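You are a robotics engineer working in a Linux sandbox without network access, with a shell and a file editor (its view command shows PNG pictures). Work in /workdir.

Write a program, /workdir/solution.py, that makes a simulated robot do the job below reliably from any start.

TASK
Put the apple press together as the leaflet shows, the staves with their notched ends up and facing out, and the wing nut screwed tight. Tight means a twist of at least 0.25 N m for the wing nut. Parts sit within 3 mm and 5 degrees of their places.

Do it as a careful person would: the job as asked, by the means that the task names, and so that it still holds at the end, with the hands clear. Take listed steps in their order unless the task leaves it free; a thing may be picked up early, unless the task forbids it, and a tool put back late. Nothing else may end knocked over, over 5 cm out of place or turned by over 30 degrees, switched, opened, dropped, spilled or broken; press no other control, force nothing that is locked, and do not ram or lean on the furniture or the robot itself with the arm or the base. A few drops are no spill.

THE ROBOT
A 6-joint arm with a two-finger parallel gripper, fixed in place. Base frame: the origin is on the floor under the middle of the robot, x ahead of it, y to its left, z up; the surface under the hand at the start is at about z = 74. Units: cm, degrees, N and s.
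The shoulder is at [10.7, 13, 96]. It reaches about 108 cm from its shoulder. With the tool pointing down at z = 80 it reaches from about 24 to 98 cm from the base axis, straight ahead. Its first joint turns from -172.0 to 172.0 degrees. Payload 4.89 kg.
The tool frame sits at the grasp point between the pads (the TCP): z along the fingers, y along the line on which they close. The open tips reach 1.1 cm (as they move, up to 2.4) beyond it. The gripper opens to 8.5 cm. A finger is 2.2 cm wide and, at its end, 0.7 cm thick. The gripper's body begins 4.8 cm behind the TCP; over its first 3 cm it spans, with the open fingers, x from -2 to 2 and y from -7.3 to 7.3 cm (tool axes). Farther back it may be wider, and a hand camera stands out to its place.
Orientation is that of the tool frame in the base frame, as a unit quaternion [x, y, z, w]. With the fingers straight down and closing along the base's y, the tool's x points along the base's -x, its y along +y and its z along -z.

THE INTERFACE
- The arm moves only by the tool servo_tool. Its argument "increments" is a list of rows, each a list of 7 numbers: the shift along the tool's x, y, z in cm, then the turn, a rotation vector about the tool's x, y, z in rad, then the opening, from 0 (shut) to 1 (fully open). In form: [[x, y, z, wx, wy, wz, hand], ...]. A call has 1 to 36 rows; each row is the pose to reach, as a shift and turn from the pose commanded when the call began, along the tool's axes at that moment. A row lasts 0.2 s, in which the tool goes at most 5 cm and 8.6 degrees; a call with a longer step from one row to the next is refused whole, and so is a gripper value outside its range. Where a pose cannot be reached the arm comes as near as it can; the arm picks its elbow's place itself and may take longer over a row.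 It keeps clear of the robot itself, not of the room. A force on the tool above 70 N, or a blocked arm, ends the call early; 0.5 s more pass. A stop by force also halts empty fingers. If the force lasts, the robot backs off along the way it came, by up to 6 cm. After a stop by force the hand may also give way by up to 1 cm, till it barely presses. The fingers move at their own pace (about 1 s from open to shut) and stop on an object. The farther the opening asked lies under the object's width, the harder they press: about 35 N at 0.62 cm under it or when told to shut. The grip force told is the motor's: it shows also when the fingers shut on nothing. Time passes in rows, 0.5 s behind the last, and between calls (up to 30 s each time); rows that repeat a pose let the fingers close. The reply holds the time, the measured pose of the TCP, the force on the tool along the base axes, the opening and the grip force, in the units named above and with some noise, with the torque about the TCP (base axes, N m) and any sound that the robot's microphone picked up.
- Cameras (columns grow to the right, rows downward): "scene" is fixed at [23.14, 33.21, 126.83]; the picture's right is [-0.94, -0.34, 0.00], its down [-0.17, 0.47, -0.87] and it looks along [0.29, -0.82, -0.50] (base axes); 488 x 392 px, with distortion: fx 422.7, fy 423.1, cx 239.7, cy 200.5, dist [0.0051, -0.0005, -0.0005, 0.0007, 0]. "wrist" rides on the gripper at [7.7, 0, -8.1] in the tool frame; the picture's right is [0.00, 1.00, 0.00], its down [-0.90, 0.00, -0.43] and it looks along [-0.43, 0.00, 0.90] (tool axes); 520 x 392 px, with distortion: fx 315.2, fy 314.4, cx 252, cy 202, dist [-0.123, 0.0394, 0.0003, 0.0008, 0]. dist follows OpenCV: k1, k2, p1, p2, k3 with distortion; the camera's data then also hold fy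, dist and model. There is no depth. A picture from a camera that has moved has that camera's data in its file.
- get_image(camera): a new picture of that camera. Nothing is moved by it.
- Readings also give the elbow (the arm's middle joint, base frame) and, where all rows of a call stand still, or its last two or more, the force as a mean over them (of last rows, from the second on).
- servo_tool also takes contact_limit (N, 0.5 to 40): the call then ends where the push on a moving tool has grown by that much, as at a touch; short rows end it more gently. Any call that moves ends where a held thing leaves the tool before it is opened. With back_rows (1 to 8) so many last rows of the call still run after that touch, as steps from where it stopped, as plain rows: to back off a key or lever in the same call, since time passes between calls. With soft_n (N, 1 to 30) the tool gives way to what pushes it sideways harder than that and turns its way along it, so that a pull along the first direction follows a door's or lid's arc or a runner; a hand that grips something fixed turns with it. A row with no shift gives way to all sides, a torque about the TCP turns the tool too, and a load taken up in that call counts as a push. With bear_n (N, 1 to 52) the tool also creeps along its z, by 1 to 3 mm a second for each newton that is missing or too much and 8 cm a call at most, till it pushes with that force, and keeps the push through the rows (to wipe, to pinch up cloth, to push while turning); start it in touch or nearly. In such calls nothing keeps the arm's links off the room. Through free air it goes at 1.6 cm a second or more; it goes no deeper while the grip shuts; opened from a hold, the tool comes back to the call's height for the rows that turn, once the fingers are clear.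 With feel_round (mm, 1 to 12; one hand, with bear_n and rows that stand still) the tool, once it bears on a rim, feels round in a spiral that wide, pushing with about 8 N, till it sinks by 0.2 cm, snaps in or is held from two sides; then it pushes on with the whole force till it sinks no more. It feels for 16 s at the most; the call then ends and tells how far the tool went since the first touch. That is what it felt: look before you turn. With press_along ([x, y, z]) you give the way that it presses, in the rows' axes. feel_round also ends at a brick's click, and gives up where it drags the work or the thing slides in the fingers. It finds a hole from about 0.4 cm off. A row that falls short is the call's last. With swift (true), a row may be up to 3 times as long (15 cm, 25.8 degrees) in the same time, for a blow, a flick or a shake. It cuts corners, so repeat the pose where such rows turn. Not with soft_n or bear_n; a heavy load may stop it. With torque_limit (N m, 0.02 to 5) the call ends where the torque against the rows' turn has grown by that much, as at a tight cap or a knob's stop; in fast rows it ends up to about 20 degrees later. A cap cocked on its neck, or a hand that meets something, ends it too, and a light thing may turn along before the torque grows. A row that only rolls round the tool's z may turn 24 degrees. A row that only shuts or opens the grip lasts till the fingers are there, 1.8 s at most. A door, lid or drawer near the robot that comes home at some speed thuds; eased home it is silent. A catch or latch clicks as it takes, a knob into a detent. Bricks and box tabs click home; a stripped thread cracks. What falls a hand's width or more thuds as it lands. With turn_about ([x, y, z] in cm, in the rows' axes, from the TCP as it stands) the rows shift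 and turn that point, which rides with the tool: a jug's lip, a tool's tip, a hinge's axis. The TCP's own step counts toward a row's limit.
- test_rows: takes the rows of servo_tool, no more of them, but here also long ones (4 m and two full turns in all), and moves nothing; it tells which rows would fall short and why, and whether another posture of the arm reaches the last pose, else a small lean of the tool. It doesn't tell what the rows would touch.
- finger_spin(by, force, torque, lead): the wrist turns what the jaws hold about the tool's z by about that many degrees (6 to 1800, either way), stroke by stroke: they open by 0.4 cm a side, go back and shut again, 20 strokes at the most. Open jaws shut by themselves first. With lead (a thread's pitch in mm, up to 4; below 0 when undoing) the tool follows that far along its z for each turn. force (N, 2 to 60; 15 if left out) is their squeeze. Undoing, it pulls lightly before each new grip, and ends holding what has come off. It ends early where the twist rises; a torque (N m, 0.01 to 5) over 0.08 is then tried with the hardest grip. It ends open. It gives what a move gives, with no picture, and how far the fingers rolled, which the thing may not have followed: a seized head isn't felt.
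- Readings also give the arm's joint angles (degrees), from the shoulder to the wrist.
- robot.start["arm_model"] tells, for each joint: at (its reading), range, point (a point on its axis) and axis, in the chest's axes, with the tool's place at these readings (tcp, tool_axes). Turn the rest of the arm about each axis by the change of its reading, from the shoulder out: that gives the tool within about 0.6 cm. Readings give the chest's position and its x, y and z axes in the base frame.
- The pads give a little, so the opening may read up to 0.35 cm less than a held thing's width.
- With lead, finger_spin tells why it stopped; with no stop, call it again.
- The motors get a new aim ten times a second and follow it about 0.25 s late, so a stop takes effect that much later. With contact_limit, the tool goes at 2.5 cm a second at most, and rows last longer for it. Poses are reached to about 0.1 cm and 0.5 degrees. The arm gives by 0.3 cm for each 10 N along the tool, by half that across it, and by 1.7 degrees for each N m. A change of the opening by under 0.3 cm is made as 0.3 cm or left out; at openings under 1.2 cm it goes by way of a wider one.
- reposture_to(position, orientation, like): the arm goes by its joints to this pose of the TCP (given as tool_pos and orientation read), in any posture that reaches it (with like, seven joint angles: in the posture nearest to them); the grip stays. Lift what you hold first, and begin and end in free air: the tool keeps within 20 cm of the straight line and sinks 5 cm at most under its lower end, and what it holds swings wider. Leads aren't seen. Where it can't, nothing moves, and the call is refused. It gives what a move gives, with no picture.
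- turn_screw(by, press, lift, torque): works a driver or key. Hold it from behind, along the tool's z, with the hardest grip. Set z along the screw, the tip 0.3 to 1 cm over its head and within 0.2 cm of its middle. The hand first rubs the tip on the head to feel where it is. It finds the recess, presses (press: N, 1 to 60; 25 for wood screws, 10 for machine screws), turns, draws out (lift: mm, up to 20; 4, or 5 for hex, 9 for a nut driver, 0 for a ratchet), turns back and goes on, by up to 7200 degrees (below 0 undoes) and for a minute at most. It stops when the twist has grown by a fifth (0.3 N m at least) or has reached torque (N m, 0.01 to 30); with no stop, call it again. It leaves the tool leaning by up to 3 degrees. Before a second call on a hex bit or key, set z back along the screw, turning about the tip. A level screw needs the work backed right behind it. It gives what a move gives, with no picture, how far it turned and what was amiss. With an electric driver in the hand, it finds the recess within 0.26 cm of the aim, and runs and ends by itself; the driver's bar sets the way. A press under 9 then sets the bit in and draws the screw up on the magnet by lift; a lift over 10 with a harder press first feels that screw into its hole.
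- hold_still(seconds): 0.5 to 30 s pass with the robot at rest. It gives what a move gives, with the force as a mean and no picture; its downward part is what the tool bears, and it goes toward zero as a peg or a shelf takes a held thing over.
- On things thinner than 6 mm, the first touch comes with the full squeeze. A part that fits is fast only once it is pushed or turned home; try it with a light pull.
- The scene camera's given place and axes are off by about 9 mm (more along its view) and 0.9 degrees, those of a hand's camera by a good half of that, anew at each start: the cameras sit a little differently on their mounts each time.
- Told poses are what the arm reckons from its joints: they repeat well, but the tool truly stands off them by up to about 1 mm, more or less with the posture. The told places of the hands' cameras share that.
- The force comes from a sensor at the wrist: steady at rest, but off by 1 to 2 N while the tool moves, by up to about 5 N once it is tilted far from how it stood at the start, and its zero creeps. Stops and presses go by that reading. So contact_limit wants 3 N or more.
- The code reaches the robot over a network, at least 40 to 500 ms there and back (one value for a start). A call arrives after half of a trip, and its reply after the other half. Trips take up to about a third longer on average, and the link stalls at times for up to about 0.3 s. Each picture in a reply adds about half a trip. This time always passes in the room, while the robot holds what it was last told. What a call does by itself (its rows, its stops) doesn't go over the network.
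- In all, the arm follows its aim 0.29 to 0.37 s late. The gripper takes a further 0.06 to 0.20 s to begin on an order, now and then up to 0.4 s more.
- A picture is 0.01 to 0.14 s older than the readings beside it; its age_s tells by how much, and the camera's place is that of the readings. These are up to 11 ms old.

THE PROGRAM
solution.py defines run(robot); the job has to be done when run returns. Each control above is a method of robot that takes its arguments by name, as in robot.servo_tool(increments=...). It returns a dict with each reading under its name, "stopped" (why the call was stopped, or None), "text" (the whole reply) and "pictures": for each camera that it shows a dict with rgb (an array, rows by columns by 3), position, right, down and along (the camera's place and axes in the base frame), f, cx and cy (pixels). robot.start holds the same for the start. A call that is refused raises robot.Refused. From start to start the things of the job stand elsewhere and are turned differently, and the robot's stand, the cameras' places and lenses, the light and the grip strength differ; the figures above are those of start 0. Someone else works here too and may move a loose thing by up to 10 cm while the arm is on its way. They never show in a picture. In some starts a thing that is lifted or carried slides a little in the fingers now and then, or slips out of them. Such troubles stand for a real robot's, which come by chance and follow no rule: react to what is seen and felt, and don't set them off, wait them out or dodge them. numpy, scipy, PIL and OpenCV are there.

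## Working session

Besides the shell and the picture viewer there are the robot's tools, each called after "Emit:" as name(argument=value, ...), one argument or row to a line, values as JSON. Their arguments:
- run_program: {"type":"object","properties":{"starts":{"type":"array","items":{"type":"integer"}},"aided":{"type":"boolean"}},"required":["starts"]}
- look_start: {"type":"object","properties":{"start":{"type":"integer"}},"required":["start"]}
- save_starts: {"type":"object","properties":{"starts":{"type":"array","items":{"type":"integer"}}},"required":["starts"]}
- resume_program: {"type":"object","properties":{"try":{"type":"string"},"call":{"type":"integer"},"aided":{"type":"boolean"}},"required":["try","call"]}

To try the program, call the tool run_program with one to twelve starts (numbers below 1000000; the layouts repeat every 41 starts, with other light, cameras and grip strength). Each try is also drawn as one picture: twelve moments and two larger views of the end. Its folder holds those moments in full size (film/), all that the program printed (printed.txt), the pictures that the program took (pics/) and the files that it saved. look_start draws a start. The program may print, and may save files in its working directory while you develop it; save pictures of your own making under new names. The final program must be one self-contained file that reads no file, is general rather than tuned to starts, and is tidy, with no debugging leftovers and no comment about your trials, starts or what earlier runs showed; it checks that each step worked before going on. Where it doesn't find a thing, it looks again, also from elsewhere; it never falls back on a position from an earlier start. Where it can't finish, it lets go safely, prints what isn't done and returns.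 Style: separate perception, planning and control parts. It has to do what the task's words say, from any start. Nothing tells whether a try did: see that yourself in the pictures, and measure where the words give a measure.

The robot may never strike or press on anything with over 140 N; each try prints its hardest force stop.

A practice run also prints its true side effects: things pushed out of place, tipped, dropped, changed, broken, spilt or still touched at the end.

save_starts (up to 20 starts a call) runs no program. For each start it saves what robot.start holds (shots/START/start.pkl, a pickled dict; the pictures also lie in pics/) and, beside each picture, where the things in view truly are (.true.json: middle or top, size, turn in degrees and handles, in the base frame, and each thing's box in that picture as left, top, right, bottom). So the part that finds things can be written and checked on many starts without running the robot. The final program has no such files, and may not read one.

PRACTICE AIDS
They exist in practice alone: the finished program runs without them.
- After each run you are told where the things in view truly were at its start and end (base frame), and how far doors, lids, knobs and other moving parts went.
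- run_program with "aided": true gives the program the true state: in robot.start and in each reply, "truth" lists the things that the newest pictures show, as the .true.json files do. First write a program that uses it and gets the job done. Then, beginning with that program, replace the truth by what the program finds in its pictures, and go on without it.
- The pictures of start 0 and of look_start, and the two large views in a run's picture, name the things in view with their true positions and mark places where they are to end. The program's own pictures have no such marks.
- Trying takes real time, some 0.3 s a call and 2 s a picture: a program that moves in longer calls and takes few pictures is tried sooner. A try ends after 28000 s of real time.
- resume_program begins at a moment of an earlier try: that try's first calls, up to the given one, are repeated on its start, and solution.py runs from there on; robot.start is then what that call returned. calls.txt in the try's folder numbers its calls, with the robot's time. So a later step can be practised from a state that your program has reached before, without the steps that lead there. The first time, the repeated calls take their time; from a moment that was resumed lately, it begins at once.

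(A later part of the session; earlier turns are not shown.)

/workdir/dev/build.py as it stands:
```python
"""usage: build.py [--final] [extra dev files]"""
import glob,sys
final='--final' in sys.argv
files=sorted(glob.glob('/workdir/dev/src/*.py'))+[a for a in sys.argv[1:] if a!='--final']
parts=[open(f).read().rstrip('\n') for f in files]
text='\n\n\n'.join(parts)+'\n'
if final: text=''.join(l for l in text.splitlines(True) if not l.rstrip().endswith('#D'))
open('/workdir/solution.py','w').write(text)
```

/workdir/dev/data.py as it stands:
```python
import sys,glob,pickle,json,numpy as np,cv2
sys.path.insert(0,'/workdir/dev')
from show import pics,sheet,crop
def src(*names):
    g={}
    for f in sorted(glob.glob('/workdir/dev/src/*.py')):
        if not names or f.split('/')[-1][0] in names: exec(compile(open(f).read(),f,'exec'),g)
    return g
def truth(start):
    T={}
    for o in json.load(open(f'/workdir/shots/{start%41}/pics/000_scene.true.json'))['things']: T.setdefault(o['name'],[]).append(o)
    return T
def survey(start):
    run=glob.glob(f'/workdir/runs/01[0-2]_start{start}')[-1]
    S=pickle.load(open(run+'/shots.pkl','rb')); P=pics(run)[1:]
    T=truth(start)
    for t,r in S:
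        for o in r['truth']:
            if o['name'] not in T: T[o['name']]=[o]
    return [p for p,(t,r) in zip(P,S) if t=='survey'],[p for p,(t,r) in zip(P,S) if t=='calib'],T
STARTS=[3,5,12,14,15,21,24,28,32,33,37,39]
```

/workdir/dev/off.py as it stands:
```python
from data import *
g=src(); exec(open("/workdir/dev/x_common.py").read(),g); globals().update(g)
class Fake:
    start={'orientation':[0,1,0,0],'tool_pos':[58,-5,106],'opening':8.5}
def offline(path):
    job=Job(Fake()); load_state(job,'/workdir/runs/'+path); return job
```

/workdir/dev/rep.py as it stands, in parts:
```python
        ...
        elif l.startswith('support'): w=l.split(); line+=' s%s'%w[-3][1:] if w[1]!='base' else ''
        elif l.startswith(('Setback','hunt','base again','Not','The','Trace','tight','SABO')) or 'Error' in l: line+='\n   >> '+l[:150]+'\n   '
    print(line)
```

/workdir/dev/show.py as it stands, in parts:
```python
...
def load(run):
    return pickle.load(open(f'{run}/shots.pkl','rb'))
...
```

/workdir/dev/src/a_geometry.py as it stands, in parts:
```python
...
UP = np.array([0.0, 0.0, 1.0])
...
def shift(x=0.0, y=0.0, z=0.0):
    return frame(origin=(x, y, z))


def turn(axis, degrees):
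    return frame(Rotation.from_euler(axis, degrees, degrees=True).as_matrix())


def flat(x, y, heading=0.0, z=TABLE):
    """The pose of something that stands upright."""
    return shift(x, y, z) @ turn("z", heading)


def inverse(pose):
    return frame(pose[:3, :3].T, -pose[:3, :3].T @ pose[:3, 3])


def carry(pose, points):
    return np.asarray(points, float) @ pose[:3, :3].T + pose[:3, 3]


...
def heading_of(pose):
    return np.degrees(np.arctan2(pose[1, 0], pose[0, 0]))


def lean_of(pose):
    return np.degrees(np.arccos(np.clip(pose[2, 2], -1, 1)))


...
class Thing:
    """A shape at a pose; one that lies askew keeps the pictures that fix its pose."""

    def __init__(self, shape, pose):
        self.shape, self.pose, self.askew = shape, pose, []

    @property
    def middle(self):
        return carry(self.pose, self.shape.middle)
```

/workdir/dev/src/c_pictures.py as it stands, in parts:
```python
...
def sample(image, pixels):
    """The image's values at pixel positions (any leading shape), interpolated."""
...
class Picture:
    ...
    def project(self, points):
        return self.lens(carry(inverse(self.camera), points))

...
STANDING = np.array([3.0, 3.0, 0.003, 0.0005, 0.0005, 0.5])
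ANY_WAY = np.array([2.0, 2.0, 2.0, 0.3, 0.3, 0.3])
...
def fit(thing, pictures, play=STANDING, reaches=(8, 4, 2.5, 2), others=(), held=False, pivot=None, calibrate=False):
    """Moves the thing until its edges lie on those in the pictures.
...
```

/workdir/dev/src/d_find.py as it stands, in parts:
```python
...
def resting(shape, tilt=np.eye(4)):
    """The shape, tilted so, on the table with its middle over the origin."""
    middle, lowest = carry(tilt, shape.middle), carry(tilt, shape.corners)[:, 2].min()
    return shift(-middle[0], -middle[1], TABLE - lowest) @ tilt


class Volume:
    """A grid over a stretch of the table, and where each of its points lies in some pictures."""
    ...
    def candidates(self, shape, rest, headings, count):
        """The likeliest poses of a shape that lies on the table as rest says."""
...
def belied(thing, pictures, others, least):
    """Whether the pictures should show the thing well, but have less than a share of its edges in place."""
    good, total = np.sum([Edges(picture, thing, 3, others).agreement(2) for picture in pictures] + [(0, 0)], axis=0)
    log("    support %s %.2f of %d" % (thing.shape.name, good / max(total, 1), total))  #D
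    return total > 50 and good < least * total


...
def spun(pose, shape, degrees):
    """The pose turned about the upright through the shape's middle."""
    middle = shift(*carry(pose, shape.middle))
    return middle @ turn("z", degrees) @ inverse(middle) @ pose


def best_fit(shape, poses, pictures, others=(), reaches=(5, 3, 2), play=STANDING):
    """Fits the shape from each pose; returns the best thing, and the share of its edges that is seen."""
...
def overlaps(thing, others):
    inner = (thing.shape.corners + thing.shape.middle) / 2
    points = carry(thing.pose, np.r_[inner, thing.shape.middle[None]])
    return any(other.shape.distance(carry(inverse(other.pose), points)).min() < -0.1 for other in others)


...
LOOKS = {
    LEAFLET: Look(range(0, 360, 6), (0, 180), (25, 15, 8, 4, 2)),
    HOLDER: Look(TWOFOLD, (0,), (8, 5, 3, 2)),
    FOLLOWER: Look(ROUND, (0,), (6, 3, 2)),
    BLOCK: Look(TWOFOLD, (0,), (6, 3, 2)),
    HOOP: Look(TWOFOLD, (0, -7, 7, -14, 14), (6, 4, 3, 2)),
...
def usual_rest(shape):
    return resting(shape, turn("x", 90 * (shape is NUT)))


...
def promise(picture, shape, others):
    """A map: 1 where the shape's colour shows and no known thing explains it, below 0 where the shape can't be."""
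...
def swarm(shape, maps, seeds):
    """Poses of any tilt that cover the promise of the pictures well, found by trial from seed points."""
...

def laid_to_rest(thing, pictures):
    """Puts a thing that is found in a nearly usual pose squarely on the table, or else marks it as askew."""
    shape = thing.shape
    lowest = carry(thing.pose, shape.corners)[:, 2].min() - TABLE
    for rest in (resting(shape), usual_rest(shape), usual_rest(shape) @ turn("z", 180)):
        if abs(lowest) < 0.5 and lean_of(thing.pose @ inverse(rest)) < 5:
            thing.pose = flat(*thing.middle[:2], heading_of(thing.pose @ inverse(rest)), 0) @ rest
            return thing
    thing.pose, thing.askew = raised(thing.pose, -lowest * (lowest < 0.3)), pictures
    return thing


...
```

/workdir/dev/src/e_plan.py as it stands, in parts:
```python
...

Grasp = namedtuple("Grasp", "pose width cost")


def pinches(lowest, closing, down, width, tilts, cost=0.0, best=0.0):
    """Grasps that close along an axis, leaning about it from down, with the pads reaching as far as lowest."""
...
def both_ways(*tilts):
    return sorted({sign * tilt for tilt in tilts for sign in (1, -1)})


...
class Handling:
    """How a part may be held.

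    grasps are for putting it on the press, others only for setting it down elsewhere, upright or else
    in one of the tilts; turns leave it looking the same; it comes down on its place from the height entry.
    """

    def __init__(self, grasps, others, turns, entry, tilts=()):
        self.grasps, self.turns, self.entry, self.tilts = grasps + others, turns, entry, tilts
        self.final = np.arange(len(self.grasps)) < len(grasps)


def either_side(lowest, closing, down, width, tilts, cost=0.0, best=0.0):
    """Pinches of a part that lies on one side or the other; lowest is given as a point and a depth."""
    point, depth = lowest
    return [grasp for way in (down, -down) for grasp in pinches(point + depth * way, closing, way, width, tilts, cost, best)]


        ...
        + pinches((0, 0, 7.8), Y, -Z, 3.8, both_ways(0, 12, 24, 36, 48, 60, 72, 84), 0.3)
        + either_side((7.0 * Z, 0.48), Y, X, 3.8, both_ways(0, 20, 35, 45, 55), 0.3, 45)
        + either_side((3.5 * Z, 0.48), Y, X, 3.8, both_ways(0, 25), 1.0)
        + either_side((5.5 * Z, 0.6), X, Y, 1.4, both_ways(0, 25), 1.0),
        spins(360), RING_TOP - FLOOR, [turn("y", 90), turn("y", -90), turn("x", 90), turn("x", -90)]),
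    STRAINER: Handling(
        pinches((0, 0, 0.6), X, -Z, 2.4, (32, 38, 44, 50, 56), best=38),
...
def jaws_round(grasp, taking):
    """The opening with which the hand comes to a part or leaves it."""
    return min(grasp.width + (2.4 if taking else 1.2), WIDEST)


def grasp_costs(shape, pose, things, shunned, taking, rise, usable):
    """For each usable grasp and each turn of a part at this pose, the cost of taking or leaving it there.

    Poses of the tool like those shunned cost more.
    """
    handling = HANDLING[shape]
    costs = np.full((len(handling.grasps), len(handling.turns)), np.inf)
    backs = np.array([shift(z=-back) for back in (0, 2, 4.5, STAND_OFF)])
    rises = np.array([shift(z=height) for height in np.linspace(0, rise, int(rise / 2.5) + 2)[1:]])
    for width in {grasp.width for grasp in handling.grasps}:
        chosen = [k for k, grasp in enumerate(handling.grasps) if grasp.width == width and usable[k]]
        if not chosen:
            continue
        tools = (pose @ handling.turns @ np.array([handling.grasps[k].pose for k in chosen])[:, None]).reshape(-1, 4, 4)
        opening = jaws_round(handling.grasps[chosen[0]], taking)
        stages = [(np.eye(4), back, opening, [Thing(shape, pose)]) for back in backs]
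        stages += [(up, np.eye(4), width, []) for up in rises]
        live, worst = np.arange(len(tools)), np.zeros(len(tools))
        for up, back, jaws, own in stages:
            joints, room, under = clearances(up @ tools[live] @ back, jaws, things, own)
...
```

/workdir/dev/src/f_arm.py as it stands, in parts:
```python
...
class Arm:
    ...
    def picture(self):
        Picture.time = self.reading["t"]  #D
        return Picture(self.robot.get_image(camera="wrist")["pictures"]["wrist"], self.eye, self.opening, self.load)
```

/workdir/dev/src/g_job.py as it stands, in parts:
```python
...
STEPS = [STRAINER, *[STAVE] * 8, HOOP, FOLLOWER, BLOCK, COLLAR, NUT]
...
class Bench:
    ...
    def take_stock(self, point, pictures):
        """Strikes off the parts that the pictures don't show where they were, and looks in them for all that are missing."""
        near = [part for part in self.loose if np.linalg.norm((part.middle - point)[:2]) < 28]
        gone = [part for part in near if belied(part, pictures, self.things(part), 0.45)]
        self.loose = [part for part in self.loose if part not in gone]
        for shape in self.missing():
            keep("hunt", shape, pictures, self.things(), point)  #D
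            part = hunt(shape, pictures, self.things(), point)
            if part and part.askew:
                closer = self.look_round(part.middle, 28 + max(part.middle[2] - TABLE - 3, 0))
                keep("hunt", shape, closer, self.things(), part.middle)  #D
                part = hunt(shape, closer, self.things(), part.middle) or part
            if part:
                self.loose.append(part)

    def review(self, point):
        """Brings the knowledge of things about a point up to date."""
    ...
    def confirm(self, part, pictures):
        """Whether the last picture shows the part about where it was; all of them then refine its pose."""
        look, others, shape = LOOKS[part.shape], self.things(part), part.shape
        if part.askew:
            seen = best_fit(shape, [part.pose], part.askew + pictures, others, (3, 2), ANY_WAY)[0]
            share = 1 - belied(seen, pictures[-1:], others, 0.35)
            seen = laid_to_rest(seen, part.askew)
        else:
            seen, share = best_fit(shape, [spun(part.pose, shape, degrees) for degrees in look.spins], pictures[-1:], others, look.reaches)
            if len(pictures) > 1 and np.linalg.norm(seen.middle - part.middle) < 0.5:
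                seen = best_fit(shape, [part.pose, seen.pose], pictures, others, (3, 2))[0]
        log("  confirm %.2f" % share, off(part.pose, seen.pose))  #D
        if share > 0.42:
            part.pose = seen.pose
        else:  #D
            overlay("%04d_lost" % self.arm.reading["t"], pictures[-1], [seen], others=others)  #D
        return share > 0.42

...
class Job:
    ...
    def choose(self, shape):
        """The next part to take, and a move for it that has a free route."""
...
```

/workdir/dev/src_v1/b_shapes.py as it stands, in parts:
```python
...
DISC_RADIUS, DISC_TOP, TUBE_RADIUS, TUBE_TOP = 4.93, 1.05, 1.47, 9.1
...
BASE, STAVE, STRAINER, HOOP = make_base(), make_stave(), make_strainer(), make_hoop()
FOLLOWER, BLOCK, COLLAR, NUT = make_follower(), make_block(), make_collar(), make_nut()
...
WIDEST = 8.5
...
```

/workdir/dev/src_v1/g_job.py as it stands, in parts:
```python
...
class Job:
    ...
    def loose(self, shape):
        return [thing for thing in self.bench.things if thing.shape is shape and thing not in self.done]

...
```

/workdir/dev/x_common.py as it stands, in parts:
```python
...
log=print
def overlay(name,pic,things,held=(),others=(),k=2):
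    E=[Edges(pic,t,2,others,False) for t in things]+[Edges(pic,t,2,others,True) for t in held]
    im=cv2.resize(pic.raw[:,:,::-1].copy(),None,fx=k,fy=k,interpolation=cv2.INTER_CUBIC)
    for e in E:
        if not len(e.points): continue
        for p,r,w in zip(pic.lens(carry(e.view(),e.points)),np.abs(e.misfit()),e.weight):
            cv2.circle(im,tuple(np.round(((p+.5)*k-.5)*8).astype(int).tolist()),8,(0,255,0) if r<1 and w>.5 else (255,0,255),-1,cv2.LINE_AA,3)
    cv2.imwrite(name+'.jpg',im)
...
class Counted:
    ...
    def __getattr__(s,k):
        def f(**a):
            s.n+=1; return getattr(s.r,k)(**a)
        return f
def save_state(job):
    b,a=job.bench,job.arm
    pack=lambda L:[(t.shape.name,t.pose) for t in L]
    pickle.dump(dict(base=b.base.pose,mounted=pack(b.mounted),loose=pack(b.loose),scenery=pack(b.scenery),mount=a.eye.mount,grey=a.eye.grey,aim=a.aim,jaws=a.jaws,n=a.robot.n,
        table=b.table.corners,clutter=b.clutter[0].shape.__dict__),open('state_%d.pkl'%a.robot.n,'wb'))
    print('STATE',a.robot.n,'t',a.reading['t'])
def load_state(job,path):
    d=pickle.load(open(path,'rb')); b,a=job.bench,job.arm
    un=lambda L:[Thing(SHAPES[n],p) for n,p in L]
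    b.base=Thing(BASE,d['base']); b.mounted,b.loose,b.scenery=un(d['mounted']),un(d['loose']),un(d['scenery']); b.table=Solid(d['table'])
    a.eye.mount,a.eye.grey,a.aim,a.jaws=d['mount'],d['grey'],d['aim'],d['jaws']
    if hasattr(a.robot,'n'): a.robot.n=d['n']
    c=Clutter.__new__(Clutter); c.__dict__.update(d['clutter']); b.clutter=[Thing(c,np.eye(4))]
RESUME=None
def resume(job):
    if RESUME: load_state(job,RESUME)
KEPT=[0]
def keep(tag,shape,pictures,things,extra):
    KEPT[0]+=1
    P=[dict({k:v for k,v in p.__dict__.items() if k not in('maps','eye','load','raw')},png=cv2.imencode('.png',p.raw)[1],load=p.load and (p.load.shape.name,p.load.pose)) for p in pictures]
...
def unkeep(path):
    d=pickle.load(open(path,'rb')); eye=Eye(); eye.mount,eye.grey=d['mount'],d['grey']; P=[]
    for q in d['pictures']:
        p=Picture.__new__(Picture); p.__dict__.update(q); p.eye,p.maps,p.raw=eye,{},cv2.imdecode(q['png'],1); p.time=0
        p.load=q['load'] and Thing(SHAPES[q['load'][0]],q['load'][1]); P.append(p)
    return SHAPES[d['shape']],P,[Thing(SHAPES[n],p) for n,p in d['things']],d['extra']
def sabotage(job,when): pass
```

```bash
cd /workdir/dev; cp -r src src_v2; python3 - <<'E'
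import re
p='src/d_find.py'; s=open(p).read()
a=s.index('def laid_to_rest'); b=s.index('FAST = ')
s=s[:a]+'''OTHER_RESTS = {
    STAVE: [turn("y", 90), turn("y", -90), turn("x", 90), turn("x", -90), turn("x", 180)],
    STRAINER: [turn("x", 180)],
    FOLLOWER: [turn("y", 90 + np.degrees(np.arctan2(DISC_RADIUS - TUBE_RADIUS, TUBE_TOP - DISC_TOP)))],
    BLOCK: [turn("x", 90), turn("y", 90)],
    NUT: [np.eye(4), turn("x", -90)],
}


def rests_near(thing):
    """The poses in which a thing would be at rest on the table, about where it is and pointing as it does."""
    poses = []
    for rest in [usual_rest(thing.shape), *(resting(thing.shape, tilt) for tilt in OTHER_RESTS.get(thing.shape, ()))]:
        axis = turn("y", -90 * (abs(rest[2, 2]) < 0.7))
        heading = heading_of(thing.pose @ axis) - heading_of(rest @ axis)
        poses += [flat(*thing.middle[:2], heading + half, 0) @ rest for half in (0, 180)]
    return poses


def hunt(shape, pictures, others, point, guesses=()):
    """Finds a thing round a point, however it may lie; None if there is none."""
    low, high, look = point[:2] - 32, point[:2] + 32, LOOKS[shape]
    maps = {picture: promise(picture, shape, others) for picture in pictures}

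    def sound(poses, play):
        """The fits from these poses that the pictures bear out, the best first."""
        fits = []
        for pose in poses:
            thing, share = best_fit(shape, [pose], pictures, others, (6, 4, 3, 2), play)
            inner = carry(thing.pose, shape.corners) * 0.9 + 0.1 * thing.middle
            covered = sum(sample(values, picture.project(inner)).mean() for picture, values in maps.items())
            if share > 0.4 and covered > -1 and not overlaps(thing, others):
                thing.play = play
                fits.append((share + 0.03 * thing.pose[2, 2] + 0.05 * (play is STANDING), thing))
        return sorted(fits, key=lambda pair: -pair[0])

    usual = Volume(pictures, low, high).candidates(shape, usual_rest(shape), look.headings, 12)
    usual = [pose for pose in usual if not overlaps(Thing(shape, pose), others)][:2]
    usual = [spun(pose, shape, degrees) for pose in usual for degrees in look.spins]
    volume = Volume(pictures, low, high, np.arange(0.5, 22), 0.8)
    votes = volume.votes(maps.get)
    layer, i, j = np.nonzero(votes > max(1.2, 0.6 * votes.max()))
    tilted = [*guesses, *(swarm(shape, maps, volume.points[i, j] + np.outer(layer + 0.5, UP)) if len(layer) else [])]
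    middle = shift(*shape.middle)
    flips = [middle @ flip @ inverse(middle) for flip in (np.eye(4), *(turn(axis, 180) for axis in "xyz"))]
    free = sound(usual + [pose @ flip for pose in tilted for flip in flips], ANY_WAY)
    leads = [thing for _, thing in free[:1]] + [Thing(shape, pose) for pose in tilted[:2]]
    fits = free + sound(usual + [pose for lead in leads for pose in rests_near(lead)], STANDING)
    if not fits:
        return None
    share, thing = max(fits, key=lambda pair: pair[0])
    log("  hunt %s %.2f" % (shape.name, share), thing.middle, "down", thing.pose[2, :3], "free" * (thing.play is ANY_WAY), "%.2f" % max([0] + [f[0] for f in free]))  #D
    if thing.play is ANY_WAY or lean_of(thing.pose @ inverse(usual_rest(shape))) > 5:
        thing.askew = pictures
    return thing


'''+s[b:]
open(p,'w').write(s)
p='src/a_geometry.py'; s=open(p).read()
s=s.replace('''    """A shape at a pose; one that lies askew keeps the pictures that fix its pose."""

    def __init__(self, shape, pose):
        self.shape, self.pose, self.askew = shape, pose, []
''','''    """A shape at a pose; one that lies askew keeps the pictures that fix its pose, and its play in a fit."""

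    def __init__(self, shape, pose):
        self.shape, self.pose, self.askew, self.play = shape, pose, [], None
''')
open(p,'w').write(s)
p='src/g_job.py'; s=open(p).read()
s=s.replace('''            seen = best_fit(shape, [part.pose], part.askew + pictures, others, (3, 2), ANY_WAY)[0]
            share = 1 - belied(seen, pictures[-1:], others, 0.35)
            seen = laid_to_rest(seen, part.askew)
''','''            seen = best_fit(shape, [part.pose], part.askew + pictures, others, (3, 2), part.play)[0]
            share = 1 - belied(seen, pictures[-1:], others, 0.35)
''')
s=s.replace("part = hunt(shape, closer, self.things(), part.middle) or part","part = hunt(shape, closer + pictures, self.things(), part.middle, [part.pose]) or part")
open(p,'w').write(s)
E
cat > t18.py <<'E'
"""replay hunts: t18.py 'glob' [picture name]"""
import sys,glob,time
exec(open('off.py').read())
for f in sorted(glob.glob('/workdir/runs/'+sys.argv[1])):
    shape,P,things,pt=unkeep(f); t=time.time()
    print(f[14:],end=' '); part=hunt(shape,P,things,pt); print('     ','%.0fs'%(time.time()-t),part is None and 'NONE' or '')
    if len(sys.argv)>2:
        ims=[]
        for i,p in enumerate(P[:4]):
            overlay('/workdir/v/tmp',p,[part] if part else [],others=things,k=2); im=cv2.imread('/workdir/v/tmp.jpg')
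            c=(p.project(part.middle if part else pt)*2).astype(int); x,y=np.clip(c-(200,170),0,(640,444)); ims.append(im[y:y+340,x:x+400])
        while len(ims)%2: ims.append(ims[0]*0)
        cv2.imwrite('/workdir/v/'+sys.argv[2]+'.png',np.vstack([np.hstack(ims[i:i+2]) for i in range(0,len(ims),2)]))
E
python3 t18.py '02[345]*/hunt*.pkl' | paste - - | cut -c1-170
```

```text
023_start2/hunt_0601_15.pkl   hunt collar 1.00 [65.43 41.26 74.59] down [-0. -0.  1.]  0.93	      3s 
023_start2/hunt_0686_18.pkl   hunt wing nut 1.04 [58.03 -3.07 75.16] down [-0.  1. -0.]  0.98	      4s 
023_start3/hunt_0410_9.pkl   hunt stave 1.03 [30.34 -3.96 79.5 ] down [ 0. -0.  1.]  0.98	      6s 
023_start3/hunt_0461_10.pkl   hunt stave 1.02 [30.14 -3.91 79.5 ] down [ 0. -0.  1.]  0.98	      6s 
024_start5/hunt_0137_1.pkl   hunt strainer 1.08 [ 38.4  -80.64  75.15] down [0. 0. 1.]  1.03	      3s 
024_start5/hunt_0625_12.pkl   hunt hoop 0.91 [ 24.36 -68.73  74.86] down [ 0. -0.  1.]  0.87	      33s 
024_start8/hunt_0306_6.pkl   hunt stave 1.02 [63.31  6.87 74.7 ] down [ 1. -0. -0.]  0.97	      7s 
024_start8/hunt_0329_7.pkl   hunt stave 1.01 [63.31  6.86 74.7 ] down [ 1.  0. -0.]  0.69	      8s 
024_start8/hunt_0647_16.pkl   hunt follower 1.05 [ 53.23 -76.56  78.55] down [-0. -0.  1.]  0.99	      4s 
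024_start8/hunt_0807_21.pkl   hunt wing nut 1.03 [ 34.06 -59.9   75.16] down [ 0.  1. -0.]  0.98	      4s 
025_start14/hunt_0473_11.pkl   hunt follower 1.05 [79.77 63.63 78.55] down [0. 0. 1.]  1.01	      4s 
025_start15/hunt_0550_10.pkl   hunt stave 1.00 [42.17 48.04 74.7 ] down [ 1.  0. -0.]  0.85	      7s 
025_start15/hunt_0582_11.pkl   hunt stave 0.94 [42.18 48.07 74.7 ] down [ 1.  0. -0.]  0.92	      7s 
025_start16/hunt_0117_1.pkl   hunt strainer 1.07 [66.61 42.23 75.15] down [ 0. -0.  1.]  1.02	      3s 
025_start16/hunt_0374_8.pkl   hunt stave 1.00 [49.15 67.18 74.7 ] down [ 1.  0. -0.]  0.77	      7s 
025_start16/hunt_0399_9.pkl   hunt stave 0.99 [49.17 67.17 74.7 ] down [ 1.  0. -0.]  0.00	      7s 
025_start16/hunt_0452_10.pkl   hunt stave 1.00 [11.79 61.28 74.7 ] down [-1.  0. -0.]  0.80	      7s 
025_start16/hunt_0477_11.pkl   hunt stave 0.95 [11.78 61.28 74.7 ] down [-1.  0. -0.]  0.92	      9s 
025_start18/hunt_0596_15.pkl   hunt wing nut 1.00 [ 45.87 -47.93  75.16] down [-0.  1. -0.]  0.96	      4s 
025_start19/hunt_0177_2.pkl   hunt stave 0.85 [ 42.58 -22.96  74.7 ] down [-1.  0. -0.]  0.73	      7s 
025_start19/hunt_0206_3.pkl   hunt stave 0.84 [ 42.56 -22.97  74.7 ] down [-1.  0. -0.]  0.67	      7s 
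025_start19/hunt_0206_4.pkl   hunt block 1.04 [ 39.56 -17.75  75.17] down [-0. -0.  1.]  0.97	      4s 
```

```bash
cd /workdir/dev; python3 - <<'E'
p='src/d_find.py'; s=open(p).read()
s=s.replace('''    free = sound(usual + [pose @ flip for pose in tilted for flip in flips], ANY_WAY)
    leads = [thing for _, thing in free[:1]] + [Thing(shape, pose) for pose in tilted[:2]]
    fits = free + sound(usual + [pose for lead in leads for pose in rests_near(lead)], STANDING)
    if not fits:
        return None
    share, thing = max(fits, key=lambda pair: pair[0])
''','''    nudges = [middle @ turn(axis, angle) @ inverse(middle) for axis in "xyz" for angle in (-30, -12, 12, 30)]
    free = sound(usual + [pose @ flip for pose in tilted for flip in flips], ANY_WAY)
    leads = [thing for _, thing in free[:1]] + [Thing(shape, pose) for pose in tilted[:2]]
    fits = sound(usual + [pose for lead in leads for pose in rests_near(lead)], STANDING)
    for changes in (nudges, flips, nudges):
        if free and not (fits and fits[0][0] > 0.9):
            free = sound([free[0][1].pose @ change for change in changes], ANY_WAY) + free
            free.sort(key=lambda pair: -pair[0])
    if not fits + free:
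        return None
    share, thing = max(fits + free, key=lambda pair: pair[0])
''')
open(p,'w').write(s)

p='src/e_plan.py'; s=open(p).read()
s=s.replace('''Grasp = namedtuple("Grasp", "pose width cost")
''','''Grasp = namedtuple("Grasp", "pose width cost berth", defaults=[2.4])
''')
s=s.replace('''    grasps are for putting it on the press, others only for setting it down elsewhere, upright or else
    in one of the tilts; turns leave it looking the same; it comes down on its place from the height entry.
    """

    def __init__(self, grasps, others, turns, entry, tilts=()):
        self.grasps, self.turns, self.entry, self.tilts = grasps + others, turns, entry, tilts
''','''    grasps are for putting it on the press, others only for setting it down elsewhere, upright or else
    in one of the tilts; turns leave it looking the same; it comes down on its place from the height entry.
    In cramped places each grasp may also be made with the fingers less far apart.
    """

    def __init__(self, grasps, others, turns, entry, tilts=()):
        cramped = [grasp._replace(cost=grasp.cost + 2, berth=0.9) for grasp in grasps + others]
        self.grasps, self.turns, self.entry, self.tilts = grasps + others + cramped, turns, entry, tilts
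''')
s=s.replace('''        + either_side((7.0 * Z, 0.48), Y, X, 3.8, both_ways(0, 20, 35, 45, 55), 0.3, 45)
        + either_side((3.5 * Z, 0.48), Y, X, 3.8, both_ways(0, 25), 1.0)
        + either_side((5.5 * Z, 0.6), X, Y, 1.4, both_ways(0, 25), 1.0),
''','''        + either_side((7.0 * Z, 0.48), Y, X, 3.8, both_ways(0, 20, 35, 45, 55), 0.3, 45)
        + [grasp for z in (1.3, 3.0, 5.0, 9.3) for grasp in either_side((z * Z, 0.48), Y, X, 3.8, both_ways(0, 22, 45), 1.0, 22)]
        + [grasp for z in (2.0, 5.5) for grasp in either_side((z * Z, 0.6), X, Y, 1.4, both_ways(0, 25, 50), 1.0)]
        + pinches((0, 0, 2.0), X, Z, 1.4, both_ways(0, 25, 50), 1.0) + pinches((0, 0, 2.0), Y, Z, 3.8, both_ways(0, 25), 1.0),
''')
s=s.replace('''    return min(grasp.width + (2.4 if taking else 1.2), WIDEST)
''','''    return min(grasp.width + (grasp.berth if taking else min(grasp.berth, 1.2)), WIDEST)
''')
s=s.replace('''    for width in {grasp.width for grasp in handling.grasps}:
        chosen = [k for k, grasp in enumerate(handling.grasps) if grasp.width == width and usable[k]]
''','''    for width, berth in {(grasp.width, grasp.berth) for grasp in handling.grasps}:
        chosen = [k for k, grasp in enumerate(handling.grasps) if (grasp.width, grasp.berth) == (width, berth) and usable[k]]
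''')
open(p,'w').write(s)
E
cat > t19.py <<'E'
"""plan from a saved state: t19.py run/state.pkl hunt.pkl"""
import sys,time
exec(open('off.py').read())
job=offline(sys.argv[1]); b=job.bench
shape=STEPS[len(b.mounted)]
if len(sys.argv)>2:
    sh,P,things,pt=unkeep('/workdir/runs/'+sys.argv[2]); part=hunt(sh,P,things,pt)
    for t in b.loose:
        if t.shape is sh and np.linalg.norm(t.middle-part.middle)<2: t.pose=part.pose
t=time.time(); part,move=job.choose(shape); print(time.time()-t,move.grasp,move.target)
E
python3 t19.py 025_start19/state_250.pkl 025_start19/hunt_0206_3.pkl; python3 t19.py 025_start16/state_340.pkl 025_start16/hunt_0399_9.pkl
```

```text
  hunt stave 0.84 [ 42.56 -22.97  74.7 ] down [-1.  0. -0.]  0.78
stave [ 42.56 -22.97  74.7 ] cost 24.1 False lean 22
4.675488710403442 Grasp(pose=array([[ 0.37,  0.  ,  0.93, -2.02],
       [ 0.  ,  1.  ,  0.  ,  0.  ],
       [-0.93,  0.  ,  0.37,  0.91],
       [ 0.  ,  0.  ,  0.  ,  1.  ]]), width=3.8, cost=1.0, berth=2.4) [[ 0.   -0.87  0.5  58.25]
 [ 0.    0.5   0.87 19.24]
 [-1.    0.    0.   74.7 ]
 [ 0.    0.    0.    1.  ]]
  hunt stave 0.99 [49.17 67.17 74.7 ] down [ 1.  0. -0.]  0.00
stave [49.17 67.17 74.7 ] cost 6.2 False lean 22
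1.8891451358795166 Grasp(pose=array([[-0.37,  0.  , -0.93,  2.02],
       [ 0.  ,  1.  , -0.  ,  0.  ],
       [ 0.93,  0.  , -0.37,  5.39],
       [ 0.  ,  0.  ,  0.  ,  1.  ]]), width=3.8, cost=1.0, berth=2.4) [[ 1.  0.  0. 46.]
 [ 0.  1.  0. 27.]
 [ 0.  0.  1. 74.]
 [ 0.  0.  0.  1.]]
```

```bash
cd /workdir/dev; head -c 600 ../shots/3/pics/000_scene.true.json; echo; python3 - <<'E'
p='x_common.py'; s=open(p).read()
s=s.replace('''        def f(**a):
            s.n+=1; return getattr(s.r,k)(**a)
        return f
''','''        def f(**a):
            s.n+=1
            if k=='servo_tool' and FUSE[0] is not None:
                rows=a['increments']
                if 'contact_limit' in a or rows[0][6]>0: FUSE[0]=None
                elif len(rows)<=FUSE[0]: FUSE[0]-=len(rows)
                else:
                    n=FUSE[0]; FUSE[0]=None; s.n+=1
                    rows=[list(r) for r in rows[:n+3]]; rows+=[list(rows[-1])]*(n+3-len(rows))
                    for r in rows[n:]: r[6]=min(1,(FUSE[1]+2.0)/8.5)
                    s.r.servo_tool(increments=rows)
                    r=dict(s.r.servo_tool(increments=[[0]*7]*3)); r['stopped']='SABOTAGE'; print('SABOTAGE',FUSE[2],np.array(r['tool_pos'])); return r
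            r=getattr(s.r,k)(**a)
            if k=='get_image' and 'truth' in r: TRUTH.append(r['truth']); del TRUTH[:-4]
            return r
        return f
FUSE=[None,0,'']; TRUTH=[]
def true_near(thing):
    T=[t for L in TRUTH for t in L if thing.shape.name in str(t.get('name',''))and 'holder' not in t['name']]
    c=[np.array(t.get('centre',t.get('middle'))) for t in T]
    return 'off %.2f'%min([np.linalg.norm(x-thing.middle) for x in c]+[99])
''')
s=s.replace('''def sabotage(job,when): pass''','''RATE={}
DROPS={}
def sabotage(job,when):
    a=job.arm; k=len(job.bench.mounted)
    if when!='lift' or not RATE or DROPS.get(k): return
    rng=np.random.default_rng([int(abs(a.robot.start['tool_pos'][0])*1000),int(a.reading['t']*10)]); DROPS[k]=1
    if rng.random()<RATE.get(a.load.shape.name,RATE['*']): FUSE[:]=int(rng.integers(*RATE['rows'])),a.load.width,a.load.shape.name
RATE={'*':0.7,'stave':0.4,'rows':(4,24)}''')
open(p,'w').write(s)
p='src/g_job.py'; s=open(p).read()
s=s.replace('''            if part:
                self.loose.append(part)
''','''            if part:
                log("  found", shape.name, true_near(part))  #D
                self.loose.append(part)
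''')
open(p,'w').write(s)
p='rep.py'; s=open(p).read()
s=s.replace("('Setback','hunt',","('found','Setback','hunt',")
open(p,'w').write(s)
E
python3 build.py x_common.py; python3 -c "import ast;ast.parse(open('/workdir/solution.py').read())"
```

```text
{"time_s": 0.0, "things": [{"name": "press base", "centre": [40.1, -46.3, 84.0], "size": [19.0, 21.3, 20.0], "yaw": 178.0, "tilt": 0, "foot_top_z": [74.0, 93.9], "box": [242, 131, 322, 225]}, {"name": "oak stave", "centre": [32.3, -30.3, 79.5], "size": [3.8, 1.4, 11.0], "yaw": -24.0, "tilt": 0, "foot_top_z": [74.0, 85.0], "box": [295, 203, 316, 255]}, {"name": "oak stave", "centre": [30.8, -4.1, 79.5], "size": [3.8, 1.4, 11.0], "yaw": 97.0, "tilt": 0, "foot_top_z": [74.0, 85.0], "box": [288, 279, 300, 352]}, {"name": "oak stave", "centre": [62.2, -36.3, 79.5], "size": [3.8, 1.4, 11.0], "yaw": 
```

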